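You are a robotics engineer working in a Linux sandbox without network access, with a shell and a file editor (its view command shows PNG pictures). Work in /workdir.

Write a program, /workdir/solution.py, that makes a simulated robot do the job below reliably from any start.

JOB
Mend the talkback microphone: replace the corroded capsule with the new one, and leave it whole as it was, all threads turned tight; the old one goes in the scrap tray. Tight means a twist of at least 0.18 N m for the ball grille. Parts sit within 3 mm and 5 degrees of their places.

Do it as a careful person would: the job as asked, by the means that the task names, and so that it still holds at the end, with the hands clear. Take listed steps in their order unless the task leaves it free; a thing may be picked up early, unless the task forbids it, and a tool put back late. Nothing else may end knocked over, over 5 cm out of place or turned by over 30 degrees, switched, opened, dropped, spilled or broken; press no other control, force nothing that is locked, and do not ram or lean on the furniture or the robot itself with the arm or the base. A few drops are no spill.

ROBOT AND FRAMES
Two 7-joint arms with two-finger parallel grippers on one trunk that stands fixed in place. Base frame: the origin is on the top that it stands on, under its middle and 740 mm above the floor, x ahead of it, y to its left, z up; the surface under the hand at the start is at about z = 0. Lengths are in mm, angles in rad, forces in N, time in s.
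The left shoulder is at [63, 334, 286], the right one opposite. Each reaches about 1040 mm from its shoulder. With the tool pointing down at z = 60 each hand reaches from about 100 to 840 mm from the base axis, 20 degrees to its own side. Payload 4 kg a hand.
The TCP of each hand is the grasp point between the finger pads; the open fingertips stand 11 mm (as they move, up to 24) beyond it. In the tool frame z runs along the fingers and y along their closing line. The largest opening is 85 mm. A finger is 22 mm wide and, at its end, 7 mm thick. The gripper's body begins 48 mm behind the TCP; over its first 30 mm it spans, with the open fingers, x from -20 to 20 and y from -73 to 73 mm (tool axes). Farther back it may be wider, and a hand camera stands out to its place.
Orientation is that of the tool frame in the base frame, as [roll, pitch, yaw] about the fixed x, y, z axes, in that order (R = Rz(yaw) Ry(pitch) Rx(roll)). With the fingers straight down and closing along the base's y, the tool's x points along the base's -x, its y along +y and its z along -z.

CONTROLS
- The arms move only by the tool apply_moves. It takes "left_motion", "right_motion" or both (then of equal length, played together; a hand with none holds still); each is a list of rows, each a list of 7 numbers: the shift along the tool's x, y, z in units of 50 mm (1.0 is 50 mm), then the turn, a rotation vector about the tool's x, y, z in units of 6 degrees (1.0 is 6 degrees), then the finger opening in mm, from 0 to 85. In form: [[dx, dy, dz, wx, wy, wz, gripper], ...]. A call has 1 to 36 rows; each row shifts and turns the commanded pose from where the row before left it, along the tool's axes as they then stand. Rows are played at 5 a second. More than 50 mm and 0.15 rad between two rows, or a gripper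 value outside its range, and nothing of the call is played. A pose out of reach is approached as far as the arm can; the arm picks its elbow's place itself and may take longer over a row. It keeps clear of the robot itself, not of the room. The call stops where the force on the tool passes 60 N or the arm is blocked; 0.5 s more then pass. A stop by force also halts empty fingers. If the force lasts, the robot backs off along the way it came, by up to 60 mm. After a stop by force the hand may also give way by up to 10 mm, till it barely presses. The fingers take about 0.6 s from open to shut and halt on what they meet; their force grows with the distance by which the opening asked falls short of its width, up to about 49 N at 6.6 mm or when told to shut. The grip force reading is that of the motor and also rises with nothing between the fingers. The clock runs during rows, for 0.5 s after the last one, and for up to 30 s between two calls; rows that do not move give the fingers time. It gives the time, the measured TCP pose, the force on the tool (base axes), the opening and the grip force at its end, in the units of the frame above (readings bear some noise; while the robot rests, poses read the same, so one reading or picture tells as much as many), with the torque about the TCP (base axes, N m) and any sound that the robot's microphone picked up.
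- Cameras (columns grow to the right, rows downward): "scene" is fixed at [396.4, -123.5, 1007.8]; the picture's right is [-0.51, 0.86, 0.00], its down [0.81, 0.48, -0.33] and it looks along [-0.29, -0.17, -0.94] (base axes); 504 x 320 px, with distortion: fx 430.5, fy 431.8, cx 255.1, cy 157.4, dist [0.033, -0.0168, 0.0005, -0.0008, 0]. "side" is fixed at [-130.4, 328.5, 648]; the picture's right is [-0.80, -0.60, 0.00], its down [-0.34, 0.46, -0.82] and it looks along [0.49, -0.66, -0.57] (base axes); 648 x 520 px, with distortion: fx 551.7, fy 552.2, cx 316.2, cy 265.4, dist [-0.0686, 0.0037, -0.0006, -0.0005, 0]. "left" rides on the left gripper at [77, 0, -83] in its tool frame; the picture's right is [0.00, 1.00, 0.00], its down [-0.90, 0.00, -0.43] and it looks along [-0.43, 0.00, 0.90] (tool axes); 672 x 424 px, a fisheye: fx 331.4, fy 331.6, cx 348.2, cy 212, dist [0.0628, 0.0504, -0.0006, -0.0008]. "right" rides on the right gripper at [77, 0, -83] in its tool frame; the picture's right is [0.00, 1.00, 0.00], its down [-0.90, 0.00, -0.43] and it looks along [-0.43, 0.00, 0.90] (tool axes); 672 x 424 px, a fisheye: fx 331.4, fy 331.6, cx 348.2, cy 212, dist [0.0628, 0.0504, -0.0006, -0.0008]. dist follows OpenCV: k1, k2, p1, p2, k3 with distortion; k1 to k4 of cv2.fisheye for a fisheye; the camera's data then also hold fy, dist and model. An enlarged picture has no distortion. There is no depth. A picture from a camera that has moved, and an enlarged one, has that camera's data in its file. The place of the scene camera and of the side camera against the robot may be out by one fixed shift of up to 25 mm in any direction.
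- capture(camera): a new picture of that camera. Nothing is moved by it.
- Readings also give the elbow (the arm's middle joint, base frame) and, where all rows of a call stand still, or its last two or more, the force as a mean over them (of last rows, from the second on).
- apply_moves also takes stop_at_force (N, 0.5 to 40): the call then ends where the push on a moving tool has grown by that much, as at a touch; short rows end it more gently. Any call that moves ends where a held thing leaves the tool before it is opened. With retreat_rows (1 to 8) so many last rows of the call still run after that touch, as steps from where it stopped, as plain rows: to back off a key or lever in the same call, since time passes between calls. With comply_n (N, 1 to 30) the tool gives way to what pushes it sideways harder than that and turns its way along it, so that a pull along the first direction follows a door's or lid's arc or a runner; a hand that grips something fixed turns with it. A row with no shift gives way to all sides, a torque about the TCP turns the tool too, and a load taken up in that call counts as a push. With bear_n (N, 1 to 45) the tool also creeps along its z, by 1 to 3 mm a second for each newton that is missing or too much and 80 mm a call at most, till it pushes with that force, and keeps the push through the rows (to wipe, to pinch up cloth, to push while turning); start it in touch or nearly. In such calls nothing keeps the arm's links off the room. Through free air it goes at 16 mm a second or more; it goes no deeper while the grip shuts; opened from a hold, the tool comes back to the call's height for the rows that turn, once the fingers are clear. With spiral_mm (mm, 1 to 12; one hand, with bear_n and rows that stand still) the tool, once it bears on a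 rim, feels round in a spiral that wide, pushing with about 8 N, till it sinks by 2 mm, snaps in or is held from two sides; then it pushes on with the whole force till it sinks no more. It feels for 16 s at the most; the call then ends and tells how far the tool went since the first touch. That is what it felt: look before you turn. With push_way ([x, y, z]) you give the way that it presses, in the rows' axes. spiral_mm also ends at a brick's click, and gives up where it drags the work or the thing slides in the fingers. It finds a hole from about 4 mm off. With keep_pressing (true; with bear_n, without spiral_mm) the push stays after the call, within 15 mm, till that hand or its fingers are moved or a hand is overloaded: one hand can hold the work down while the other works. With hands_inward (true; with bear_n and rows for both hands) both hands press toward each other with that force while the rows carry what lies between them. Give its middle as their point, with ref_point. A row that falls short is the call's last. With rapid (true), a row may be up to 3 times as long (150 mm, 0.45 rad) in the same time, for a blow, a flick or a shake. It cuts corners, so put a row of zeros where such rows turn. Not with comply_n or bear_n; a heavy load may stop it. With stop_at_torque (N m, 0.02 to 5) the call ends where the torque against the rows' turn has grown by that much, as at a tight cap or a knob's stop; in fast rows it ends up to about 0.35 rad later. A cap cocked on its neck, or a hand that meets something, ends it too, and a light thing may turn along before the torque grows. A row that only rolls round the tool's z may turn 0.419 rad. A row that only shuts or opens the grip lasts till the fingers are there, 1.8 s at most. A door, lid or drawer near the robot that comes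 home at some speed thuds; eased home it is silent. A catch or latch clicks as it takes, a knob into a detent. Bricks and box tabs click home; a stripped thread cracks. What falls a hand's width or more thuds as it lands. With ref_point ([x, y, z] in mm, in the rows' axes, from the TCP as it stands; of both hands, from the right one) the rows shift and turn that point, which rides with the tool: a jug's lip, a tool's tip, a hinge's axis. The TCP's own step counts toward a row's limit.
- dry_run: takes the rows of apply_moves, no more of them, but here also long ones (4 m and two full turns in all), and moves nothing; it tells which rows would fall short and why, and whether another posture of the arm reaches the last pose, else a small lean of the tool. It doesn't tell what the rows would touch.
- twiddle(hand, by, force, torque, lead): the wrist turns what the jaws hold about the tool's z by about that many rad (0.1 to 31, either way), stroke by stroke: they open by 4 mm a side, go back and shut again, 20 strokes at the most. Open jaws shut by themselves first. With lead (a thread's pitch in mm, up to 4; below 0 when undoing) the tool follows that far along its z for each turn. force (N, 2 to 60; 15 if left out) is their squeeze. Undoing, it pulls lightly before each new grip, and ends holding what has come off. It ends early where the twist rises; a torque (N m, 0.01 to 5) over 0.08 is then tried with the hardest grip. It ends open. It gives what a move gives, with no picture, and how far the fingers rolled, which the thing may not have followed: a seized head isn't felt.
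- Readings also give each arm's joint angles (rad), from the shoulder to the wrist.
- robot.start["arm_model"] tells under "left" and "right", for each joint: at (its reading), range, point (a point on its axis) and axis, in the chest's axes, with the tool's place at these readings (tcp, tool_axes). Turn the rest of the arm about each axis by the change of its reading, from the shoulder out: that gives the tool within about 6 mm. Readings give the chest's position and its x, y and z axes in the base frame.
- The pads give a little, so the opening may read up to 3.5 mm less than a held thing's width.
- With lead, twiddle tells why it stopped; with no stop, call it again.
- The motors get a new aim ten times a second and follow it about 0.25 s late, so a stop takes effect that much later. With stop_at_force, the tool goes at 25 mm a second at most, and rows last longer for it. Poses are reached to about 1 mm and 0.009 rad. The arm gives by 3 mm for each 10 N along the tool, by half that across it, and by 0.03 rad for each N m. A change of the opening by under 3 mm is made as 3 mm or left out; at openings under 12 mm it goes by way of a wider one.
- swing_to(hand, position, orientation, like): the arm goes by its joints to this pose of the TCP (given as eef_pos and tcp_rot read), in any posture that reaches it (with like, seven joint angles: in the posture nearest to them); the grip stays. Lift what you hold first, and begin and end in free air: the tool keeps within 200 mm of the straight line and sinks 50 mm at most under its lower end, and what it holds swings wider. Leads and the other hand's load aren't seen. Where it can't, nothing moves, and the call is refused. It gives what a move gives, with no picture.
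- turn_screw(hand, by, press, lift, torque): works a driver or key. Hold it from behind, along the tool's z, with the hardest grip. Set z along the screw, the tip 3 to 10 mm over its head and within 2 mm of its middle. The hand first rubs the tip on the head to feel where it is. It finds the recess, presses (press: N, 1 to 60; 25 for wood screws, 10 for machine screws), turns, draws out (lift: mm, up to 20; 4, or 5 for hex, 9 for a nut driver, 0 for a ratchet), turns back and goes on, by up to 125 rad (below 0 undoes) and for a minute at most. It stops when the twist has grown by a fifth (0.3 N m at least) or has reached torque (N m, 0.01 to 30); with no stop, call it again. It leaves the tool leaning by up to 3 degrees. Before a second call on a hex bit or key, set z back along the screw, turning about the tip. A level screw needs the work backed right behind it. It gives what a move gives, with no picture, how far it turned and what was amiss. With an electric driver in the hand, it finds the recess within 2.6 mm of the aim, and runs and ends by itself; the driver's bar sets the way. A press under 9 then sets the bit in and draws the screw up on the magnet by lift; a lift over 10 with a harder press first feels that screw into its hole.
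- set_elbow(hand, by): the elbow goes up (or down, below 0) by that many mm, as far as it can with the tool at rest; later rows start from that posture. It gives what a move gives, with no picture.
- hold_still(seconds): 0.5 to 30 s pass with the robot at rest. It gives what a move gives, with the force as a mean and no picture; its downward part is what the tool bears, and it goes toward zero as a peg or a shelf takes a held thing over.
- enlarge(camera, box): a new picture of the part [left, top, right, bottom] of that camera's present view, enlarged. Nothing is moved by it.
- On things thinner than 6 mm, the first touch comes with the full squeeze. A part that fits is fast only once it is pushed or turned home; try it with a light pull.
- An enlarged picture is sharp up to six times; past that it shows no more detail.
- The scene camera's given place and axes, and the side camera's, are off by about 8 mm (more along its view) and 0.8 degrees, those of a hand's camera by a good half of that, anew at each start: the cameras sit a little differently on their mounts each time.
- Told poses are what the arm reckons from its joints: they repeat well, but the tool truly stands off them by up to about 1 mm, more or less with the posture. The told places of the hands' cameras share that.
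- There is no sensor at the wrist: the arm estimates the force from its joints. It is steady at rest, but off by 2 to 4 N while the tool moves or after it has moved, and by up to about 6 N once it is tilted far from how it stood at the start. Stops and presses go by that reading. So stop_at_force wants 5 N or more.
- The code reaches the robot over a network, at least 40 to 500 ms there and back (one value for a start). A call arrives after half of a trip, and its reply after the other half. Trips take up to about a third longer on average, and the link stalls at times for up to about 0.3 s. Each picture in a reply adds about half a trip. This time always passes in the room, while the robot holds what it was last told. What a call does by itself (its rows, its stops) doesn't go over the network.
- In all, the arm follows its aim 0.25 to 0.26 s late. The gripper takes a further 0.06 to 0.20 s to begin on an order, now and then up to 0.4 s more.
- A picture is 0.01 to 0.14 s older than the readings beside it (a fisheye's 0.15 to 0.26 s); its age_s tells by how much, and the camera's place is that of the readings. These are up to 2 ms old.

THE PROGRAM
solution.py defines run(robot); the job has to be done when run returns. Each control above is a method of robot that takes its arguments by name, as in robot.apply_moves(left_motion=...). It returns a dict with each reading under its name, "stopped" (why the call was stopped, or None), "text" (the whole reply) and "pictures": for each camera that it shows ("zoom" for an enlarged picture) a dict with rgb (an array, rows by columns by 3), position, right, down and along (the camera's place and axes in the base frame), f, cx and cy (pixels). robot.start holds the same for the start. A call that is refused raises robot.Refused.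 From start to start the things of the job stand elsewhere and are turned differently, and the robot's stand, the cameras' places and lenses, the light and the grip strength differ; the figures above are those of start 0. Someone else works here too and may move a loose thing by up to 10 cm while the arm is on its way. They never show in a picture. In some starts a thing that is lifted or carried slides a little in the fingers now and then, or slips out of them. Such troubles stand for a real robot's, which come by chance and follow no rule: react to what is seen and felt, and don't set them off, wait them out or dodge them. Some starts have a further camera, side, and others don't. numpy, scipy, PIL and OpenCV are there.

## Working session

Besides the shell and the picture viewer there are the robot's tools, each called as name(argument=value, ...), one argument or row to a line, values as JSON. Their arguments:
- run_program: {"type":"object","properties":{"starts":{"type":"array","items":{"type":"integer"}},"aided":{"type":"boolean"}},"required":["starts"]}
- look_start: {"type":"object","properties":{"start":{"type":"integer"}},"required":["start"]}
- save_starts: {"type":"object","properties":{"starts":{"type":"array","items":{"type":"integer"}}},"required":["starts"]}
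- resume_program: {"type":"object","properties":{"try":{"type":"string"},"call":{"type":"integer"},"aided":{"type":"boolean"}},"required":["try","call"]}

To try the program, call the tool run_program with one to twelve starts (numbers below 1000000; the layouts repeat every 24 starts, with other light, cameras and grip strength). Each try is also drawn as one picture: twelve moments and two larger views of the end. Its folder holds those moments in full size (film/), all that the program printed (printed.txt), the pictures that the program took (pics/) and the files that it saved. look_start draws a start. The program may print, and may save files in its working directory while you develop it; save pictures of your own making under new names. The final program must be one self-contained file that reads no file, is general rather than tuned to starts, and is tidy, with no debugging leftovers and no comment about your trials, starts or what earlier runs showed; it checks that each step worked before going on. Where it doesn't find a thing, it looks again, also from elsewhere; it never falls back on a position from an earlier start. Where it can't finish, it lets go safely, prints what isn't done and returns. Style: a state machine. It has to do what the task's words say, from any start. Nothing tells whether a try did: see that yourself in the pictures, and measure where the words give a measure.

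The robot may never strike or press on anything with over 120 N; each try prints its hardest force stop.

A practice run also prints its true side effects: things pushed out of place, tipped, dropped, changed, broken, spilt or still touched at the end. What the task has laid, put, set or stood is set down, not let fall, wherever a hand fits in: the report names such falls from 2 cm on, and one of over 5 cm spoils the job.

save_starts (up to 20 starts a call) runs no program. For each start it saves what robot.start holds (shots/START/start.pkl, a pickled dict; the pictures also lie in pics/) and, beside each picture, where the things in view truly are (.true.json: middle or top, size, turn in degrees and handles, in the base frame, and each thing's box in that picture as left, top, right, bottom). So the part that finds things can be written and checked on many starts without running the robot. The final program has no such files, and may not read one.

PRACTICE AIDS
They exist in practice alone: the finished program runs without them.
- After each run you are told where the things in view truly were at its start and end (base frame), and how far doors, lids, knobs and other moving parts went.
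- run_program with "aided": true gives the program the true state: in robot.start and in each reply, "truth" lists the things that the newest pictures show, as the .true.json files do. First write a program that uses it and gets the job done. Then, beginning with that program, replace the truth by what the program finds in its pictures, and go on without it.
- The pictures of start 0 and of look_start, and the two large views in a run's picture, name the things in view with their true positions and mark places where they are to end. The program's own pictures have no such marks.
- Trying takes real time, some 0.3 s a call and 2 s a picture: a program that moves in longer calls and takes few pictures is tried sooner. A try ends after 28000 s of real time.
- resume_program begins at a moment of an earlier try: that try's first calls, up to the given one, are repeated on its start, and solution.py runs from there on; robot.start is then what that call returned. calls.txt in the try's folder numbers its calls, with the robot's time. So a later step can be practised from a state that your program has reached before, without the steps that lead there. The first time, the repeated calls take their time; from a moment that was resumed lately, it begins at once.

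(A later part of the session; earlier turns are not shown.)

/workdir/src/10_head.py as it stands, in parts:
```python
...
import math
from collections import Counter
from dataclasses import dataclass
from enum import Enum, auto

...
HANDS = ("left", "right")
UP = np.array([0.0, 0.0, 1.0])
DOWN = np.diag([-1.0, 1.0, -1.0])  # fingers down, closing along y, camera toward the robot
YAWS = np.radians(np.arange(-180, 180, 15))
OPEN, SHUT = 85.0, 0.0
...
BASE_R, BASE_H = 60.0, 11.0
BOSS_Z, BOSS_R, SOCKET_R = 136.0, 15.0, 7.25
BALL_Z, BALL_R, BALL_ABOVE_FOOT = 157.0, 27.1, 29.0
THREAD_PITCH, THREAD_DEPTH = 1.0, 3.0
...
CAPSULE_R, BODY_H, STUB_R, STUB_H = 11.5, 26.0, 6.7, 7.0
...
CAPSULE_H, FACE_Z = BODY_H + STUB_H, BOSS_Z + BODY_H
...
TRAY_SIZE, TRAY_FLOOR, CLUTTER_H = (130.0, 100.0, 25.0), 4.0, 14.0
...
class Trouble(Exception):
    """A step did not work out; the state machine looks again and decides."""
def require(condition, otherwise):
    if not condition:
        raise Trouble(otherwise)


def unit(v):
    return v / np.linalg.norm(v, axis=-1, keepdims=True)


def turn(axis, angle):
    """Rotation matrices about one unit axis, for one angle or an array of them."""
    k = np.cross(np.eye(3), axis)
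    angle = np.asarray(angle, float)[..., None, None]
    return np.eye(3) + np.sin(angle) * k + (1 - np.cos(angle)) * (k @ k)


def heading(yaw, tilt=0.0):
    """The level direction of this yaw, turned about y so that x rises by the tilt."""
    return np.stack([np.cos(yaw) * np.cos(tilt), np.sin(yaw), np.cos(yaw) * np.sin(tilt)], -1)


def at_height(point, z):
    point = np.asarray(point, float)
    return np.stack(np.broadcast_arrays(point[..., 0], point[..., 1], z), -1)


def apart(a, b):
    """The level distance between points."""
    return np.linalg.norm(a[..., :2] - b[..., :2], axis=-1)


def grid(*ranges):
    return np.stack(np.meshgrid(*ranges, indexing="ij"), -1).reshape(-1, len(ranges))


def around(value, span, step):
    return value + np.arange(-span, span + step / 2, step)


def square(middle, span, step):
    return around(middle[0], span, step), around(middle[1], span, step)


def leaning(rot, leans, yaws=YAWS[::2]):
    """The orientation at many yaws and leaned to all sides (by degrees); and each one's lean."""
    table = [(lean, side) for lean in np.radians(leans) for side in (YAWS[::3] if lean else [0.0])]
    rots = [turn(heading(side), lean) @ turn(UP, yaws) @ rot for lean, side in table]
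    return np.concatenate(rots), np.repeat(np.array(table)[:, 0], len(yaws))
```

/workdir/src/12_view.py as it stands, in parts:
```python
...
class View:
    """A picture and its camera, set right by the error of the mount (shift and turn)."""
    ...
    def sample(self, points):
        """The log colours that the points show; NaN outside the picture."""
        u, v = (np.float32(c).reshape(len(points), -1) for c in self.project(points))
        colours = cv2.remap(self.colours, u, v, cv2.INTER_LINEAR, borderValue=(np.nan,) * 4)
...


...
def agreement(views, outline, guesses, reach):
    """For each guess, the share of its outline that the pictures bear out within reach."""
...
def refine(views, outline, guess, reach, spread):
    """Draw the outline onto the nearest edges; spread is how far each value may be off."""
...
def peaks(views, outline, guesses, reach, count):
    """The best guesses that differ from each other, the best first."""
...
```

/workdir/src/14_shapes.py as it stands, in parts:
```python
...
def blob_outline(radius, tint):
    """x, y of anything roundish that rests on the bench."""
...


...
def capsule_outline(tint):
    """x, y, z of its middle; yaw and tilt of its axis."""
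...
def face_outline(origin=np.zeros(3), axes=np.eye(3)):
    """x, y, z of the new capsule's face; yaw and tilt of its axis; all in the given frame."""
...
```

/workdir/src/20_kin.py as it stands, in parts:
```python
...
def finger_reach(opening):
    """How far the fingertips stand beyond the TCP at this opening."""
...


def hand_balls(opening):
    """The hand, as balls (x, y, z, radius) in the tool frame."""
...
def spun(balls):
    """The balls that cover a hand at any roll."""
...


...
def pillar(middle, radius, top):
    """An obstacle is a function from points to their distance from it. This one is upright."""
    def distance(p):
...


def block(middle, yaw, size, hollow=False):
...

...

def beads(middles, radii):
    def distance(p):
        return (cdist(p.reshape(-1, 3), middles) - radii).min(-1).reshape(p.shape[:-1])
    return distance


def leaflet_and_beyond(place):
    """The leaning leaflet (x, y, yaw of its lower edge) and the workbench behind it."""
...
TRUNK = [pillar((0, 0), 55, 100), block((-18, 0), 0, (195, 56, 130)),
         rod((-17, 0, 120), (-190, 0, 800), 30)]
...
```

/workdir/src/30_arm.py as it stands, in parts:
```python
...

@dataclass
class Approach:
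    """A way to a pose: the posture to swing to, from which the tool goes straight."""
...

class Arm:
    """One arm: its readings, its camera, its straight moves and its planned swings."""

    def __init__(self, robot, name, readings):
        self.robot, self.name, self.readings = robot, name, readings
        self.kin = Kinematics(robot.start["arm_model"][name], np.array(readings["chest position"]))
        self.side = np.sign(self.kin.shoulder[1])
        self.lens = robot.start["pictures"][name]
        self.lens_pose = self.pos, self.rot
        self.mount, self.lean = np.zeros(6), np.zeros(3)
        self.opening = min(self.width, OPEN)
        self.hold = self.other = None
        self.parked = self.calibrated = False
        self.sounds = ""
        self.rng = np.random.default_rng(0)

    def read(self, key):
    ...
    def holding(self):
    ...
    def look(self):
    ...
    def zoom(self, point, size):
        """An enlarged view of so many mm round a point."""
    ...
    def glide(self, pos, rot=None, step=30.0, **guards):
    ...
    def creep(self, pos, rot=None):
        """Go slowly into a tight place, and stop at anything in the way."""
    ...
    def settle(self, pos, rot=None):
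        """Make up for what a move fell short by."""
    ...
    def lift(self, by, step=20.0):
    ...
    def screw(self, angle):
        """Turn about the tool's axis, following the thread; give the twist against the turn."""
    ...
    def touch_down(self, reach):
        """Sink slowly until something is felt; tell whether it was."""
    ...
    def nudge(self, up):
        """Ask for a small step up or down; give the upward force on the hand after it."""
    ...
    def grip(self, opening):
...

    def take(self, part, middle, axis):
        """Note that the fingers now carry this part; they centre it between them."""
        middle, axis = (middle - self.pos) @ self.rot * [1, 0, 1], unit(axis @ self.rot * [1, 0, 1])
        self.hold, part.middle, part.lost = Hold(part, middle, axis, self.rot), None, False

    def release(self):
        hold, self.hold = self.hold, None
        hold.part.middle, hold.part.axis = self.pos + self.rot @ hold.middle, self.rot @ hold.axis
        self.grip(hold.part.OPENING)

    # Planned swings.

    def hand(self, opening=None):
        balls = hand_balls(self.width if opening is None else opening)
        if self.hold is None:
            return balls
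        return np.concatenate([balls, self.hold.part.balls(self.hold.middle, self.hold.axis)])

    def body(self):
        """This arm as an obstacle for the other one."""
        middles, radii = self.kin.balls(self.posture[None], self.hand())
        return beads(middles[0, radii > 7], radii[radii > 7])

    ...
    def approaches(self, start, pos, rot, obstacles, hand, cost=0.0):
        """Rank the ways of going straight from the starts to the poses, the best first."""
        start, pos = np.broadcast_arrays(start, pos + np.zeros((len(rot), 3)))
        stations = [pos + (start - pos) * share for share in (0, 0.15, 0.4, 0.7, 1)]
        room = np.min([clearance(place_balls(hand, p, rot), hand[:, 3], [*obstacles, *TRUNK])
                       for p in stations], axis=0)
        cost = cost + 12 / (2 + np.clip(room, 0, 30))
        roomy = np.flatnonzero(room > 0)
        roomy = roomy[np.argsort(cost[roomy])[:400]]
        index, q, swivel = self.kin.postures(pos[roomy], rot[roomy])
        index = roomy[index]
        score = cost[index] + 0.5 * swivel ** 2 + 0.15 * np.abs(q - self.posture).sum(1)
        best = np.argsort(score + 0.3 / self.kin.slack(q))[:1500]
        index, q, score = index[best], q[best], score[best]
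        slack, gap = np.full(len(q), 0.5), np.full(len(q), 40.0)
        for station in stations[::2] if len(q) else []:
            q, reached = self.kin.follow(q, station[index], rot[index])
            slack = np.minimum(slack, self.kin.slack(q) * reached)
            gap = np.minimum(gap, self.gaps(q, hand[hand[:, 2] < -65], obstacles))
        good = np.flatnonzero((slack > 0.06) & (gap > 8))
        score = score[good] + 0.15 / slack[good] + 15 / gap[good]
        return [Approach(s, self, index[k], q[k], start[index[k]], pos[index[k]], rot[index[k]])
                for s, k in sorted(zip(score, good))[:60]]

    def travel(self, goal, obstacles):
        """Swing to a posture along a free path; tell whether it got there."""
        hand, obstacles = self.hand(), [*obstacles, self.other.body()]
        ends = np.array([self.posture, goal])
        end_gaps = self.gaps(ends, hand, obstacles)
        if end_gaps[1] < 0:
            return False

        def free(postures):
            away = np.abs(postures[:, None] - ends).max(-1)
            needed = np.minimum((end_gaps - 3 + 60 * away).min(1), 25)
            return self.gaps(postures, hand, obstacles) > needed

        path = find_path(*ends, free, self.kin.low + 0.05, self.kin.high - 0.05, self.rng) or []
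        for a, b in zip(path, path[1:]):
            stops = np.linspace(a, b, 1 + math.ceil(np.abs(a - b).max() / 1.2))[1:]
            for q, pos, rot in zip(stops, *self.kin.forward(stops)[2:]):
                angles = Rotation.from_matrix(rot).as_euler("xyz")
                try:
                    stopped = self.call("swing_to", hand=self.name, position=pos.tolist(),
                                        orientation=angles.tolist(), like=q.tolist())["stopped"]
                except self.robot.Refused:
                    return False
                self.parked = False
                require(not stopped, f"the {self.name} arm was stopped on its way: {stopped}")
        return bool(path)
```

View /workdir/v/a.png

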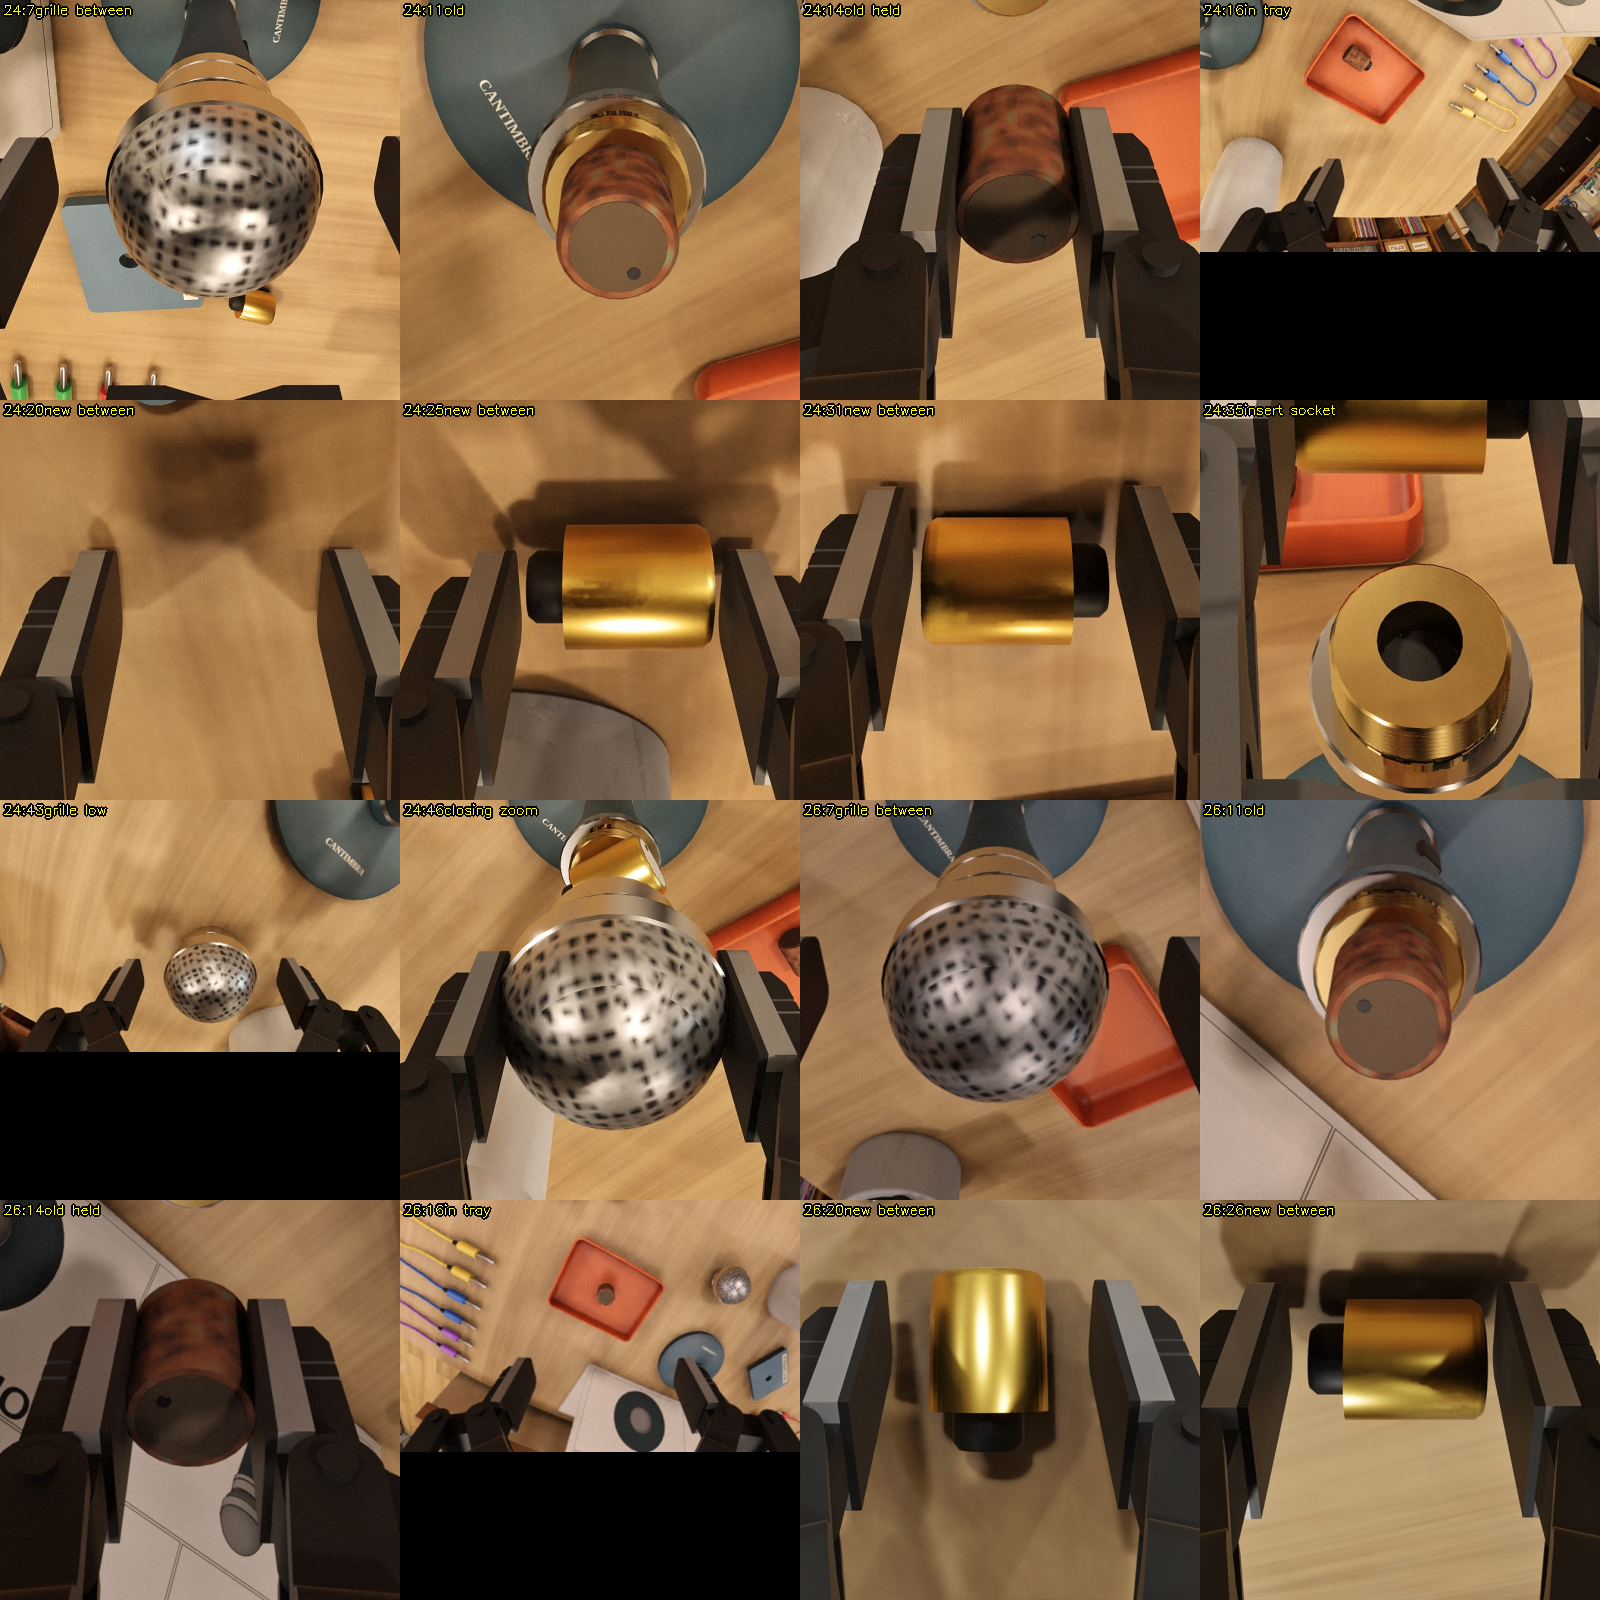

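```bash
cd /workdir; cp -r src /workdir/dev/src_bak1; cat > src/25_things.py <<'E'


# ---------------------------------------------------------------- the loose parts and the bench

class Part:
    """A part that gets carried. Its axis runs from the top (dome, face) to the foot."""

    def __init__(self, name):
        self.name = name
        self.pose = None  # x, y, z of its middle, yaw and tilt of its axis; None while unknown

    @property
    def middle(self):
        return self.pose[:3]

    @property
    def axis(self):
        return heading(*self.pose[3:])

    @property
    def standing(self):
        return abs(self.axis[2]) > 0.7

    def put(self, middle, axis):
        self.pose = np.array([*middle, math.atan2(axis[1], axis[0]), math.asin(unit(axis)[2])])

    def balls(self, middle, axis):
        return np.array([[*(middle + along * axis), radius] for along, radius in self.SHAPE])

    def nearby(self, span):
        """Guesses for the part as it lies, shifted by a little."""
        return grid(*square(self.pose, span, 1.5), *self.pose[2:, None])

    def measure(self, views, guesses):
        """Take the pose that fits the views best, if it fits well enough."""
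        pose, score = fit(views, self.outline, guesses, 2.0, self.SPREAD, 2)
        self.pose = pose if score > self.LEAST_SCORE else None
        return self.pose is not None

    def grasps(self, pitches):
        """Tool poses that grip it, with the fingertips just clear of what it rests on."""
        yaws = YAWS if self.standing else self.pose[3] + np.array([0, math.pi])
        yaw, pitch, roll = grid(yaws, np.radians(pitches), np.radians((0, -10, 10))).T
        rot = Rotation.from_euler("ZYX", np.column_stack([yaw, -pitch, roll])).as_matrix() @ DOWN
        reach = finger_reach(self.WIDTH)
        tips = grid((-11, 11), (-self.WIDTH / 2 - 9, self.WIDTH / 2 + 9), [reach])
        lowest = self.middle[2] - self.rest(self.axis) + 1.5 - (tips @ rot[:, 2].T).min(0)
        point = self.middle + self.GRIP_OFF * (UP if self.standing else -self.axis)
        back = np.maximum((point[2] - lowest) / rot[:, 2, 2], self.DEPTH)
        keep = back < reach - 4
        pos = point - back[:, None] * rot[:, :, 2]
        return pos[keep], rot[keep], (pitch ** 2 + 4 * np.abs(roll))[keep]


class Capsule(Part):
    WIDTH, OPENING, DEPTH, GRIP_OFF, SIZE = 22.5, 40.0, 8.0, 6.0, 13.0
    SHAPE = ((-6, 12.5), (2, 12), (10, 6.5))
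    SPREAD, LEAST_SCORE = (5, 5, 0.01, 0.2, 0.001), 0.42

    def __init__(self, name, tint):
        super().__init__(name)
        self.outline, self.blob_tint = capsule_outline(tint), 0.3 * tint + 0.4 * MESH

    @staticmethod
    def rest(axis):
        """The height of its middle over what it rests on."""
        return CAPSULE_H / 2 if abs(axis[2]) > 0.7 else CAPSULE_R

    @staticmethod
    def guesses(xs, ys, floors):
        return np.concatenate([
            grid(xs, ys, floors + CAPSULE_R, YAWS, [0]),
            grid(xs, ys, floors + CAPSULE_H / 2, [0], [-math.pi / 2, math.pi / 2])])


class Grille(Part):
    WIDTH, OPENING, DEPTH, GRIP_OFF, SIZE = 52.0, 75.0, 6.0, 0.0, 26.0
    SHAPE = ((0, 27), (9, 20))
    SPREAD, LEAST_SCORE = (5, 5, 2, 0.001, 0.001), 0.42
    outline, blob_tint = staticmethod(grille_outline), 0.5 * GREY + 0.4 * MESH

    @staticmethod
    def rest(axis):
        return BALL_ABOVE_FOOT

    @staticmethod
    def guesses(xs, ys, floors):
        return grid(xs, ys, floors + BALL_ABOVE_FOOT, [0], [-math.pi / 2])


@dataclass
class Hold:
    """A part in the fingers: its middle and axis in the tool frame."""
    part: Part
    middle: np.ndarray
    axis: np.ndarray

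    @classmethod
    def of(cls, part, pos, rot):
        """The hold that a grip at this pose gives; the fingers centre the part between them."""
        across = np.array([1, 0, 1])
        return cls(part, (part.middle - pos) @ rot * across, unit(part.axis @ rot * across))

    def orientation(self, upright=False):
        """The tool's orientation with the part upright, or else resting as it best can."""
        pitch = math.atan2(self.axis[0], self.axis[2])
        if not upright:
            pitch -= round(pitch / (math.pi / 2)) * math.pi / 2
        return DOWN @ turn(np.eye(3)[1], -pitch)


class Bench:
    """What is known of the things on the bench."""

    def __init__(self):
        self.mic = self.tray = self.leaflet = None
        self.grille = Grille("ball grille")
        self.old, self.new = Capsule("corroded capsule", 1.5 * DARK), Capsule("new capsule", GOLD)
        self.mic_top = self.grille.balls(BALL_Z * UP, -UP)
        self.views = []

    @staticmethod
    def area(step):
        return np.arange(20, 480, step), np.arange(-760, 760, step)

    def search(self, outline, guesses, reach, spread):
        """The best fit in any one of the wide views, if it is good enough."""
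        place, score = max((fit([view], outline, guesses, reach, spread, 3) for view in self.views),
                           key=lambda result: result[1])
        return place if score > 0.55 else None

    def find_mic(self):
        place = self.search(base_outline, grid(*self.area(8)), 6, 10)
        require(place is not None, "the microphone is not in sight")
        self.mic = at_height(place, 0)

    def find_leaflet(self):
        guesses = grid(*self.area(12), np.radians(np.arange(-40, 41, 4)))
        self.leaflet = self.search(leaflet_outline, guesses, 9, [10, 20, 0.1])
        require(self.leaflet is not None, "the leaflet is not in sight")

    def update(self, views):
        """Take in new wide views, and where they show the tray."""
        self.views = views
        tray = self.search(tray_outline, grid(*self.area(12), YAWS[:12]), 9, [10, 10, 0.3])
        self.tray = self.tray if tray is None else tray
        require(self.tray is not None, "the scrap tray is not in sight")

    def in_tray(self, point):
        return block(self.tray, self.tray[2], TRAY_SIZE)(at_height(point, -50)) < -3

    def floors(self, point):
        """The heights at which a thing may rest here."""
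        if apart(point, self.mic) < BOSS_R:
            return np.array([BOSS_Z])
        return np.array([TRAY_FLOOR] if self.in_tray(point) else [0.0, CLUTTER_H])

    def sightings(self, part):
        """Where the wide views may show the part, the likeliest place first."""
        found, blob = [], blob_outline(part.SIZE, part.blob_tint)
        for view in self.views:
            for near in peaks([view], blob, grid(*self.area(4)), 7, 20):
                guesses = part.guesses(*square(near, 12, 3), self.floors(near)[:1])
                scores = agreement([view], part.outline, guesses, 2.5)
                found.append((scores.max(), guesses[scores.argmax(), :3]))
        return [place for _, place in sorted(found, key=lambda sighting: -sighting[0])]

    def clutter(self, known):
        """Whatever no view shows as bare wood, apart from the known things, as a low obstacle."""
        cell = 2.0
        xs, ys = self.area(cell)
        cells = at_height(grid(xs, ys), CLUTTER_H / 2).reshape(len(xs), len(ys), 3)
        unknown = np.min([thing(cells) for thing in known], axis=0) > 5
        bare = ~unknown
        for view in self.views:
            shades = view.sample(cells)[..., :3] @ [[1, 0, 0], [-1, 1, 1], [0, -1, 0]]
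            usual = np.nanmedian(shades[unknown & (apart(cells, view.eye) < 300)], axis=0)
            bare |= (np.abs(shades - usual) < [0.14, 0.22, 1.2]).all(-1)
        bare = cv2.morphologyEx(np.uint8(bare), cv2.MORPH_CLOSE, np.ones((3, 3)))
        bare = cv2.morphologyEx(bare, cv2.MORPH_OPEN, np.ones((7, 7)))
        outside, inside = (cv2.distanceTransform(mask, cv2.DIST_L2, 5) for mask in (bare, 1 - bare))
        gaps = cell * (outside - inside)

        def distance(p):
            where = [(p[..., 0] - xs[0]) / cell, (p[..., 1] - ys[0]) / cell]
            return np.maximum(map_coordinates(gaps, where, order=1), p[..., 2] - CLUTTER_H)
        return distance

    def obstacles(self, target=None):
        """All that a hand has to keep clear of, but for the part or the "mic" that it goes for."""
        things = [leaflet_and_beyond(self.leaflet), pillar(self.mic, BASE_R + 2, BASE_H + 3),
                  pillar(self.mic, 21, BOSS_Z - 8)]
        if target != "mic":
            things += [pillar(self.mic, BOSS_R, BOSS_Z),
                       beads(self.mic_top + [*self.mic, 0])] if len(self.mic_top) else []
        known = [*things, block(self.tray, self.tray[2], TRAY_SIZE)]
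        for part in (self.grille, self.old, self.new):
            if part.pose is not None and part.middle[2] < BOSS_Z:
                balls = part.balls(part.middle, part.axis) + [0, 0, 0, 3]
                known.append(beads(np.column_stack([at_height(balls, CLUTTER_H / 2), balls[:, 3]])))
                things += [] if part is target else [beads(balls)]
        tray = block(self.tray, self.tray[2], TRAY_SIZE, hollow=True)
        return [*things, tray, self.clutter(known)]

    def free_spots(self, columns):
        """Bare places on which to set a part down, and how poor a choice each is."""
        spots = at_height(grid(*self.area(20)), 0)
        room = np.min([thing(spots - 90 * UP) for thing in self.obstacles()], axis=0)
        cramped = np.min([thing(spots + 100 * UP) for thing in [*columns, *TRUNK]], axis=0)
        cost = (150 / np.clip(room, 1, 80) + 300 / np.clip(cramped, 1, 150)
                + apart(spots, self.mic) / 200)
        chosen = []
        for _ in range(20):
            chosen.append(np.argmin(cost + 99 * (apart(spots[:, None], spots[chosen]) < 25).any(1)))
        return spots[chosen], cost[chosen]
E
python - <<'E'
import re
p='/workdir/src/20_kin.py'; s=open(p).read()
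s=s.replace('''def beads(middles, radii):
    def distance(p):
        return (cdist(p.reshape(-1, 3), middles) - radii).min(-1).reshape(p.shape[:-1])''','''def beads(balls):
    def distance(p):
        return (cdist(p.reshape(-1, 3), balls[:, :3]) - balls[:, 3]).min(-1).reshape(p.shape[:-1])''')
open(p,'w').write(s)
p='/workdir/src/30_arm.py'; s=open(p).read()
a=s.index('@dataclass\nclass Hold'); b=s.index('class Arm:')
s=s[:a]+s[b:]
s=s.replace('''        self.hold = self.other = None
''','''        self.hold = self.other = self.way_out = None
''')
a=s.index('    def take(self'); b=s.index('    # Planned swings.')
s=s[:a]+'''    def clasp(self, part):
        """Shut the fingers, and check by their width that they have the part."""
        require(abs(self.grip(SHUT) - part.WIDTH) < 3, f"the fingers missed the {part.name}")

    def take(self, part):
        self.hold, part.pose = Hold.of(part, self.pos, self.rot), None

    def release(self):
        hold, self.hold = self.hold, None
        hold.part.put(self.pos + self.rot @ hold.middle, self.rot @ hold.axis)
        self.grip(hold.part.OPENING)

    def withdraw(self):
        """Go back to where the last straight approach began."""
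        way_out, self.way_out = self.way_out, None
        if way_out is not None:
            self.glide(way_out, step=15)

'''+s[b:]
s=s.replace("return beads(middles[0, radii > 7], radii[radii > 7])","return beads(np.column_stack([middles[0], radii])[radii > 7])")
s=s.replace("sorted(zip(score, good))[:60]]","sorted(zip(score, good))]")
s=s.replace('''    def travel(self, goal, obstacles):
        """Swing to a posture along a free path; tell whether it got there."""
        hand, obstacles = self.hand(), [*obstacles, self.other.body()]
        ends = np.array([self.posture, goal])''','''    def travel(self, way, obstacles):
        """Swing to the start of an approach along a free path; tell whether it got there."""
        hand, obstacles = self.hand(), [*obstacles, self.other.body()]
        ends, self.way_out = np.array([self.posture, way.posture]), None''')
s=s.replace('''                self.parked = False
                require(not stopped, f"the {self.name} arm was stopped on its way: {stopped}")
        return bool(path)''','''                self.parked = False
                require(not stopped, f"the {self.name} arm was stopped on its way: {stopped}")
        self.way_out = way.start if path else None
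        return bool(path)''')
open(p,'w').write(s)
E
cat > src/50_job.py <<'E'


# ---------------------------------------------------------------- the job

class State(Enum):
    SURVEY = auto()
    CALIBRATE = auto()
    INSPECT = auto()
    UNSCREW = auto()
    PUT_ASIDE = auto()
    PULL = auto()
    FETCH_OLD = auto()
    SCRAP = auto()
    FETCH_NEW = auto()
    INSERT = auto()
    PRESS = auto()
    FETCH_GRILLE = auto()
    TURN_OVER = auto()
    COVER = auto()
    TIGHTEN = auto()
    RECOVER = auto()
    GIVE_UP = auto()
    FINISH = auto()


class Workplace:
    """Both arms at the bench, and the moves that several steps of the job share."""

    def __init__(self, robot):
        readings = dict(robot.start)
        self.arms = [Arm(robot, name, readings) for name in HANDS]
        self.arms[0].other, self.arms[1].other = self.arms[::-1]
        self.arm = self.arms[0]  # the one at work
        self.bench = Bench()

    def ways(self, arms, start, pos, rot, cost=0.0, target=None, hand=None):
        """The free approaches of these arms, the best first; the arm at work is preferred."""
        obstacles = self.bench.obstacles(target)
        return ranked(way for arm in arms for way in arm.approaches(
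            start, pos, rot, obstacles, arm.hand() if hand is None else hand,
            cost + 1.5 * (arm is not self.arm)))

    def go(self, ways, opening=None, alone=True):
        """Take the first approach that can be swung to; alone, the other arm is parked first."""
        obstacles = self.bench.obstacles()
        for way in ways[:10]:
            if alone:
                self.park(way.arm.other)
            if opening not in (None, way.arm.opening):
                way.arm.grip(opening)
            if way.arm.travel(way, obstacles):
                self.arm = way.arm if alone else self.arm
                return way
        raise Trouble("no free way leads there")

    def park(self, arm):
        if not arm.parked:
            place = np.array([130, 680 * arm.side, 430])
            self.go(self.ways([arm], place, place, turn(UP, YAWS) @ DOWN), alone=False)
            arm.parked = True

    def over_mic(self, arms, high, low):
        """Hover over the microphone, with room to come down and to roll the open hand."""
        mic = self.bench.mic
        ways = self.ways(arms, mic + high * UP, mic + low * UP, turn(UP, YAWS) @ DOWN,
                         target="mic", hand=spun(hand_balls(OPEN)))
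        return self.go(ways, OPEN).arm

    def onto_mic(self, arm, hold, height, lift):
        """Approaches that bring the held part down upright, its middle to this height."""
        rot = turn(UP, YAWS) @ hold.orientation(upright=True)
        pos = self.bench.mic + height * UP - rot @ hold.middle
        return self.ways([arm], pos + lift * UP, pos, rot, target="mic",
                         hand=hand_balls(hold.part.OPENING))

    def see_base(self, views):
        """Set the microphone's place right by its base; tell whether that is still there."""
        guesses = grid(*square(self.bench.mic, 12, 2))
        place, score = fit(views, base_outline, guesses, 2.0, 5)
        if score > 0.35:
            self.bench.mic = at_height(place + self.arm.lean, 0)
        return score > 0.35

    def lookouts(self, point, height):
        """Hover over a place twice, with the camera on two sides of it; yield the arm there."""
        yaw, ahead, aside = grid(YAWS, (0, -70), (0, -90, 90)).T
        rot, offsets = turn(UP, yaw) @ DOWN, np.column_stack([ahead, aside, 0 * yaw])
        pos = at_height(point, height) + (rot @ offsets[..., None])[..., 0]
        cost = np.linalg.norm(offsets, axis=1) / 60
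        for _ in range(2):
            way = self.go(self.ways(self.arms, pos, pos, rot, cost, hand=hand_balls(OPEN)), OPEN)
            yield way.arm
            cost = cost + 2 * np.maximum(rot[:, :, 0] @ way.rot[:, 0], -0.6)

    def study(self, part, near):
        """Measure the part from two sides, if it lies near this place."""
        close, wide, span = [], [], 24
        part.pose = None
        for arm in self.lookouts(near, 250):
            wide.append(arm.look())
            close.append(arm.zoom(near, 2 * (span + part.SIZE) + 25))
            self.bench.update(wide)
            guesses = part.guesses(*square(near, span, 2), self.bench.floors(near))
            if not part.measure(close, guesses):
                return False
            near, span = part.middle, 8
        return True

    def locate(self, part):
        """Find the part: where it was, where the last views suggest, then all over the bench."""
        if part.pose is not None and self.study(part, part.middle):
            return
        tried = np.zeros((0, 3))
        for aside in (None, 0, 250, -250, 500, -500):
            if aside is not None:
                place = np.array([200, self.bench.mic[1] + aside])
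                self.bench.update([arm.look() for arm in self.lookouts(place, 380)])
            fresh = [near for near in self.bench.sightings(part) if (apart(tried, near) > 25).all()]
            for near in fresh[:2]:
                if (apart(tried, near) > 25).all() and self.study(part, near):
                    return
                tried = np.vstack([tried, near])
        raise Trouble(f"the {part.name} is not in sight")

    def confirm(self, part):
        """Check from the hand, as it closes in, that the part is still in its place."""
        view = self.arm.zoom(part.middle, 2 * part.SIZE + 45)
        require(part.measure([view], part.nearby(6)), f"the {part.name} is no longer in its place")

    def grasps(self, part, pitches):
        pos, rot, cost = part.grasps(pitches)
        return self.ways(self.arms, pos - 80 * rot[:, :, 2], pos, rot, cost, part,
                         hand_balls(part.OPENING))

    def pick_up(self, part, ways):
        way, expected = self.go(ways, part.OPENING), part.middle
        self.confirm(part)
        shift = at_height(part.middle - expected, 0)
        self.arm.glide(way.start + shift, way.rot)
        self.arm.creep(way.pos + shift, way.rot)
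        self.confirm(part)
        self.arm.clasp(part)
        self.arm.take(part)
        self.arm.withdraw()

    def set_down(self, way):
        """Lower the held part until it rests, and only then let go."""
        self.arm.creep(way.pos + 18 * UP)
        require(self.arm.touch_down(30), "the part came to rest on nothing")
        self.arm.release()
        self.arm.withdraw()

    def feel_in(self, aim, depth):
        """Lower the held part into its seat, whose rim it meets at the aim; else try round it."""
        arm = self.arm
        arm.creep(aim + 8 * UP)
        for offset in [np.zeros(3), *heading(YAWS[::4]), *2 * heading(YAWS[1::2])]:
            arm.settle(aim + offset + 4 * UP)
            require(arm.touch_down(depth + 10), "the part met no seat")
            sunk = aim[2] - arm.pos[2]
            if sunk > depth / 2:
                return
            require(sunk > -3, "the part met something above its seat")
            arm.lift(sunk + 4)
        raise Trouble("the part does not go into its seat")


class Job(Workplace):
    """The state machine. Each state has the method of its name, which gives the next state."""

    GOALS = {State.SCRAP: "the corroded capsule is not in the scrap tray",
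             State.PRESS: "the new capsule is not seated",
             State.TIGHTEN: "the ball grille is not screwed tight over the new capsule"}

    def __init__(self, robot):
        super().__init__(robot)
        self.done, self.visits, self.failures = set(), Counter(), Counter()
        self.failed = None

    def run(self):
        state = State.SURVEY
        while state is not None:
            self.visits[state] += 1
            try:
                state = getattr(self, state.name.lower())()
            except Trouble as trouble:
                print(f"{state.name}: {trouble}")
                self.failed = state
                self.failures[state] += 1
                state = State.RECOVER
            if state not in (None, State.GIVE_UP) and (
                    self.failures.total() > 14 or self.visits.total() > 100):
                state = State.GIVE_UP

    def survey(self):
        """Find the fixed things roughly, from higher than anything on the bench."""
        lookouts = ((210, 200, 430), (220, 380, 420), (230, 130, 480))
        lookout = lookouts[self.failures[State.SURVEY] % len(lookouts)]
        for arm in self.arms:
            arm.lift(max(0, 350 - arm.pos[2]), 40)
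        for arm in sorted(self.arms, key=lambda arm: -abs(arm.pos[1])):
            place = np.multiply(lookout, (1, arm.side, 1.0))
            ways = arm.approaches(place, place, DOWN[None], [unexplored], arm.hand())
            any(arm.travel(way, [unexplored]) for way in ways[:4])
        self.bench.update([arm.look() for arm in self.arms])
        self.bench.find_mic()
        self.bench.views.sort(key=lambda view: apart(view.eye, self.bench.mic))
        self.bench.find_leaflet()
        return State.CALIBRATE

    def calibrate(self):
        """Learn how each hand's camera sits, from three sides of the whole microphone."""
        bench = self.bench
        for arm in sorted(self.arms, key=lambda arm: apart(arm.kin.shoulder, bench.mic)):
            if arm.calibrated:
                continue
            self.over_mic([arm], 300, 210)
            close, wide = [], []
            for wrist, height in ((-2.2, 300), (2.2, 260), (0, 210)):
                arm.roll(wrist)
                arm.glide(bench.mic + height * UP)
                wide.append(arm.look().picture)
                close.append(arm.zoom(bench.mic + 90 * UP, 185))
            arm.withdraw()
            spread = np.repeat([10, 0.5, 4, 0.005], [2, 2, 3, 3])
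            found = refine(close, mount_outline, np.append(bench.mic[:2], np.zeros(8)), 20, spread)
            require(agreement(close, mount_outline, found[None], 0.8)[0] > 0.5,
                    "the views of the microphone do not agree")
            arm.lean, arm.mount, arm.calibrated = found[2:4], found[4:], True
            bench.mic = at_height(found[:2] + arm.lean, 0)
            bench.update([View(picture, arm.mount) for picture in wide])
            bench.leaflet = refine(bench.views, leaflet_outline, bench.leaflet, 14, [10, 20, 0.05])
        return State.INSPECT

    def inspect(self):
        """See where the microphone stands and what is on it, and choose the next step by that."""
        bench, grille = self.bench, self.bench.grille
        arm = self.over_mic(self.arms, 235, BALL_Z)
        wide, bases, tops = [], [], []
        for wrist in np.copysign(1.5, arm.wrist) * np.array([1, -1]):
            arm.roll(wrist)
            arm.glide(bench.mic + 235 * UP)
            wide.append(arm.look())
            bases.append(arm.zoom(bench.mic + BASE_H * UP, 155))
            tops.append(arm.zoom(bench.mic + BALL_Z * UP, 85))
        bench.update(wide)
        if not self.see_base(bases):
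            bench.find_mic()
            return State.INSPECT
        xs, ys = square(bench.mic, 6, 1.5)
        if grille.pose is None or grille.middle[2] > BOSS_Z:
            if grille.measure(tops, grille.guesses(xs, ys, BOSS_Z + np.arange(-10, 12, 2))):
                if State.PRESS not in self.done or grille.middle[2] > BALL_Z + THREAD_DEPTH + 2.5:
                    return State.UNSCREW
                if State.TIGHTEN in self.done and grille.middle[2] < BALL_Z + 1.2:
                    return State.FINISH
                return State.TIGHTEN
            self.locate(grille)
            return State.INSPECT
        empty = fit(tops, socket_outline, grid(xs, ys, [BOSS_Z]), 1.0, [5, 5, 0.01])[1] > 0.7
        bench.mic_top = bench.new.balls((FACE_Z - CAPSULE_H / 2) * UP, -UP)[3 * empty:]
        if State.SCRAP not in self.done:
            return State.FETCH_OLD if empty else State.PULL
        if empty:
            self.done -= {State.INSERT, State.PRESS}
        elif State.INSERT not in self.done:
            bench.new.put(bench.mic + FACE_Z * UP, -UP)
        if State.INSERT not in self.done:
            return State.FETCH_NEW
        return State.FETCH_GRILLE if State.PRESS in self.done else State.PRESS

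    def strokes(self, wrist):
        """Grip the ball on the microphone again and again, each time from this roll."""
        arm, grille = self.arm, self.bench.grille
        place = grille.middle + grille.DEPTH * UP
        arm.roll(wrist)
        arm.glide(at_height(place, arm.pos[2]))
        arm.creep(place)
        self.confirm(grille)
        for stroke in range(8):
            arm.settle(place)
            arm.clasp(grille)
            yield stroke
            place = at_height(place, arm.pos[2])
            arm.grip(66)
            arm.roll(wrist)
        raise Trouble("the ball grille turns without end")

    def unscrew(self):
        """Undo the grille, bearing on it at first so that the base does not turn along."""
        arm, grille = self.arm, self.bench.grille
        for stroke in self.strokes(2.6):
            press = 0 if stroke else 6
            arm.lift(-press, 1)
            arm.screw(-0.8)
            arm.lift(press, 1)
            arm.screw(-4.4)
            height = arm.pos[2]
            if arm.nudge(5) > -8 and arm.pos[2] > height + 2.5:
                break
            arm.nudge(-5)
        grille.put(arm.pos - grille.DEPTH * UP, -UP)
        arm.take(grille)
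        arm.withdraw()
        return State.COVER if State.PRESS in self.done else State.PUT_ASIDE

    def put_aside(self):
        """Set the held part on a bare spot; the new capsule so that it can be taken to fit."""
        arm, part = self.arm, self.arm.hold.part
        spots, cost = self.bench.free_spots([one.kin.column for one in self.arms])
        rot = np.tile(turn(UP, YAWS[::2]) @ arm.hold.orientation(), (len(spots), 1, 1))
        axes = rot @ arm.hold.axis
        middles = np.repeat(spots, 12, 0) + part.rest(axes[0]) * UP
        pos = middles - rot @ arm.hold.middle
        hand = np.vstack([arm.hand(), hand_balls(part.OPENING)])
        ways = self.ways([arm], pos + 90 * UP, pos, rot, np.repeat(cost, 12), hand=hand)
        if part is self.bench.new:
            for index in list(dict.fromkeys(way.index for way in ways))[:25]:
                part.put(middles[index], axes[index])
                if self.grasps_to_insert():
                    ways.sort(key=lambda way: way.index != index)
                    break
            part.pose = None
        self.set_down(self.go(ways))
        return State.INSPECT

    def tug(self, most):
        """Pull upward a little at a time; tell whether the load came free before it lifted all."""
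        arm = self.arm
        height, unloaded = arm.pos[2], arm.nudge(0)
        for step in range(1, 30):
            pull, rise = unloaded - arm.nudge(1), arm.pos[2] - height
            if rise > 3 and pull < 7:
                return True
            if rise > 2 and pull > 10 or pull > most:
                break
        arm.nudge(-step)
        return False

    def hold_base_down(self):
        """The other hand straddles the stem and presses on the base."""
        helper, mic, opening = self.arm.other, self.bench.mic, 70.0
        yaw, pitch = grid(YAWS, np.radians([-50, -45, -40, -35, 60, 65, 70])).T
        rot = turn(UP, yaw) @ turn(np.eye(3)[1], -pitch) @ DOWN
        tips = np.column_stack([-11 * np.sign(pitch), 0 * yaw, 0 * yaw + finger_reach(opening)])
        pos = mic + (BASE_H + 8) * UP - (rot @ tips[..., None])[..., 0]
        obstacles = [*self.bench.obstacles("mic"), self.arm.body()]
        ways = helper.approaches(pos - 80 * rot[:, :, 2], pos, rot, obstacles, hand_balls(opening))
        way = self.go(ways, opening, alone=False)
        helper.creep(way.pos, way.rot)
        require(helper.touch_down(16), "the base is not where it was seen")
        unloaded = helper.nudge(1)
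        require(any(helper.nudge(-1) > unloaded + 30 for _ in range(20)), "the base gives way")

    def pull(self):
        """Pull the corroded capsule off; if the microphone lifts with it, hold that down."""
        arm, old = self.arm, self.bench.old
        old.put(self.bench.mic + (FACE_Z - CAPSULE_H / 2) * UP, -UP)
        arm.grip(50)
        arm.creep(self.bench.mic + (FACE_Z + 1) * UP)
        arm.settle(self.bench.mic + (FACE_Z + 1) * UP)
        arm.clasp(old)
        hold, old.pose = Hold.of(old, arm.pos, arm.rot), None
        if not self.tug(20):
            self.hold_base_down()
            require(self.tug(48), "the corroded capsule does not come off")
        arm.hold = hold
        arm.withdraw()
        arm.other.withdraw()
        return State.SCRAP

    def fetch_old(self):
        old = self.bench.old
        self.locate(old)
        if self.bench.in_tray(old.middle):
            self.done.add(State.SCRAP)
            return State.INSPECT
        self.pick_up(old, self.grasps(old, range(-40, 41, 10)))
        return State.SCRAP

    def scrap(self):
        """Set the corroded capsule down in the tray; FETCH_OLD then checks that it lies there."""
        arm, bench = self.arm, self.bench
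        rot, lean = leaning(arm.hold.orientation(), (0, 12, 24))
        aim = at_height(bench.tray, TRAY_FLOOR + bench.old.rest(rot[0] @ arm.hold.axis))
        pos = aim - rot @ arm.hold.middle
        way = self.go(self.ways([arm], pos + 150 * UP, pos, rot, 6 * lean,
                                hand=hand_balls(bench.old.OPENING)))
        bench.update([arm.look()])
        if apart(aim, bench.tray) > 12:
            return State.SCRAP
        self.set_down(way)
        return State.FETCH_OLD

    def grasps_to_insert(self):
        """The good grasps of the new capsule with which it can go straight into the socket."""
        new, costs, ways = self.bench.new, {}, []
        for way in self.grasps(new, (0, 10, 20, 30)):
            hold = Hold.of(new, way.pos, way.rot)
            tilt = round(math.degrees(math.acos(hold.axis[2])) / 10)
            if hold.axis[0] > 0.1 or tilt > 9:
                continue
            if (way.arm, tilt) not in costs:
                onward = self.onto_mic(way.arm, hold, FACE_Z - CAPSULE_H / 2, 45)
                costs[way.arm, tilt] = 0.3 * onward[0].score if onward else math.inf
            way.score += costs[way.arm, tilt]
            ways.append(way)
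        return ranked(way for way in ways if way.score < 9)

    def fetch_new(self):
        new = self.bench.new
        self.locate(new)
        ways = self.grasps_to_insert()
        if ways:
            self.pick_up(new, ways)
            return State.INSERT
        upside_down = new.axis[2] > 0.7
        self.pick_up(new, self.grasps(new, (50, 55) if upside_down else range(-40, 41, 10)))
        return State.PUT_ASIDE

    def insert(self):
        """Line the stub up with the socket, as one camera sees both, and lower it in."""
        arm, hold, mic = self.arm, self.arm.hold, self.bench.mic
        way = self.go(self.onto_mic(arm, hold, FACE_Z - CAPSULE_H / 2, 45))
        arm.settle(way.start, way.rot)
        x, _, z = face = hold.middle - CAPSULE_H / 2 * hold.axis
        guesses = grid(around(x, 12, 0.5), around(0, 1, 0.5), around(z, 12, 0.5),
                       [0], [math.atan2(hold.axis[2], hold.axis[0])])
        view = arm.zoom(arm.pos + arm.rot @ face, 55)
        face, score = fit([view], face_outline(arm.pos, arm.rot), guesses, 0.35,
                          [5, 1, 5, 0.001, 0.001])
        require(score > 0.35, "the capsule sits askew in the fingers")
        hold.middle = face[:3] + CAPSULE_H / 2 * hold.axis
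        socket, score = fit([arm.zoom(mic + BOSS_Z * UP, 60)], socket_outline,
                            grid(*square(mic, 12, 1), [BOSS_Z]), 1.0, [5, 5, 0.01])
        require(score > 0.6, "the socket is not in sight")
        self.feel_in(socket - arm.rot @ (face[:3] + CAPSULE_H * hold.axis), STUB_H - 1)
        self.done.add(State.INSERT)
        arm.sounds = ""
        arm.release()
        arm.glide(arm.pos - 45 * arm.rot[:, 2] + 5 * UP, step=10)
        arm.lift(40)
        self.bench.mic_top = hold.part.balls((FACE_Z - CAPSULE_H / 2) * UP, -UP)
        return State.INSPECT

    def press(self):
        """Press the new capsule home with the shut fingers, till it snaps or the push is ample."""
        arm = self.arm
        on_face = self.bench.mic + (FACE_Z + finger_reach(SHUT)) * UP
        arm.grip(SHUT)
        arm.creep(on_face + 12 * UP)
        arm.settle(on_face + 10 * UP)
        if not arm.touch_down(16) or abs(arm.pos[2] - on_face[2]) > 3:
            self.done.discard(State.INSERT)
            raise Trouble("the new capsule does not stand in the socket")
        require(any(arm.nudge(-1) > 50 or "snap" in arm.sounds for _ in range(30)),
                "the new capsule gives way")
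        arm.withdraw()
        self.done.add(State.PRESS)
        return State.FETCH_GRILLE

    def fetch_grille(self):
        grille = self.bench.grille
        self.locate(grille)
        self.pick_up(grille, self.grasps(grille, range(-30, 31, 10)))
        return State.COVER if self.arm.hold.axis[2] > 0 else State.TURN_OVER

    def turn_over(self):
        raise Trouble("not yet")

    def cover(self):
        """Set the grille over the new capsule, down onto its thread."""
        arm, bench, hold = self.arm, self.bench, self.arm.hold
        on_boss = BOSS_Z + BALL_ABOVE_FOOT
        way = self.go(self.onto_mic(arm, hold, on_boss, 60))
        arm.settle(way.start, way.rot)
        require(self.see_base([arm.zoom(bench.mic + BASE_H * UP, 155)]),
                "the microphone is no longer in its place")
        x, y, z = middle = arm.pos + arm.rot @ hold.middle
        guesses = grid(*square(middle, 3, 1.5), around(z - 4, 10, 1), [0], [-math.pi / 2])
        pose, score = fit([arm.zoom(middle, 85)], grille_outline, guesses, 2.0, [1, 1, 5, 1e-3, 1e-3])
        hold.middle = (pose[:3] - arm.pos) @ arm.rot
        self.feel_in(bench.mic + on_boss * UP - arm.rot @ hold.middle, 5)
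        arm.release()
        arm.withdraw()
        bench.mic_top = bench.grille.balls((BALL_Z + THREAD_DEPTH) * UP, -UP)
        return State.INSPECT

    def tighten(self):
        """Screw the grille down, slowly near the end, until the twist stays high."""
        arm, running = self.arm, []
        ahead = (self.bench.grille.middle[2] - BALL_Z) / THREAD_PITCH * math.tau
        for _ in self.strokes(-2.4):
            arm.lift(-2, 1)
            while arm.wrist < 2.2:
                angle = 1.0 if ahead > 6 else 0.15
                twist, ahead = arm.screw(angle), ahead - angle
                if len(running) < 3 or twist < np.median(running) + 0.2:
                    running.append(twist)
                elif np.mean([arm.screw(0.03) for _ in range(4)]) > np.median(running) + 0.3:
                    arm.grip(OPEN)
                    arm.withdraw()
                    self.done.add(State.TIGHTEN)
                    return State.INSPECT
            arm.lift(2, 1)

    def recover(self):
        """Let go of what is not carried, draw back, and begin again from what can be seen."""
        for arm in (self.arm, self.arm.other):
            if arm.hold is not None and not arm.holding():
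                arm.hold = None
            if arm.hold is None and arm.opening == SHUT and arm.width > 5:
                arm.grip(min(arm.width + 18, OPEN))
            arm.withdraw()
        if self.arm.hold is not None:
            again = self.failed is not State.RECOVER and self.failures[self.failed] % 2
            carried = (State.SCRAP, State.INSERT, State.COVER)
            return self.failed if again and self.failed in carried else State.PUT_ASIDE
        return State.INSPECT if all(arm.calibrated for arm in self.arms) else State.SURVEY

    def give_up(self):
        """Set down whatever is held, straight below the hand, and tell what is not done."""
        for arm in self.arms:
            with suppress(Trouble):
                if arm.holding():
                    arm.touch_down(arm.pos[2])
                    arm.release()
                    arm.lift(100)
        return self.finish()

    def finish(self):
        for arm in self.arms:
            with suppress(Trouble):
                if self.bench.leaflet is not None:
                    self.park(arm)
        missing = [text for state, text in self.GOALS.items() if state not in self.done]
        print("Not done: " + "; ".join(missing) if missing else "The microphone is mended.")


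def run(robot):
    Job(robot).run()
E
python - <<'E'
p='/workdir/src/10_head.py'; s=open(p).read()
s=s.replace("from collections import Counter\n","from collections import Counter\nfrom contextlib import suppress\n")
open(p,'w').write(s)
p='/workdir/src/30_arm.py'; s=open(p).read()
s=s.replace('''class Arm:
''','''def ranked(ways):
    return sorted(ways, key=lambda way: way.score)


class Arm:
''',1)
open(p,'w').write(s)
E
cat src/*.py > /tmp/s.py; python -c "import sys; sys.path.insert(0,'/tmp'); import s"; wc /tmp/s.py
```

```text
 1515  8112 68295 /tmp/s.py
```

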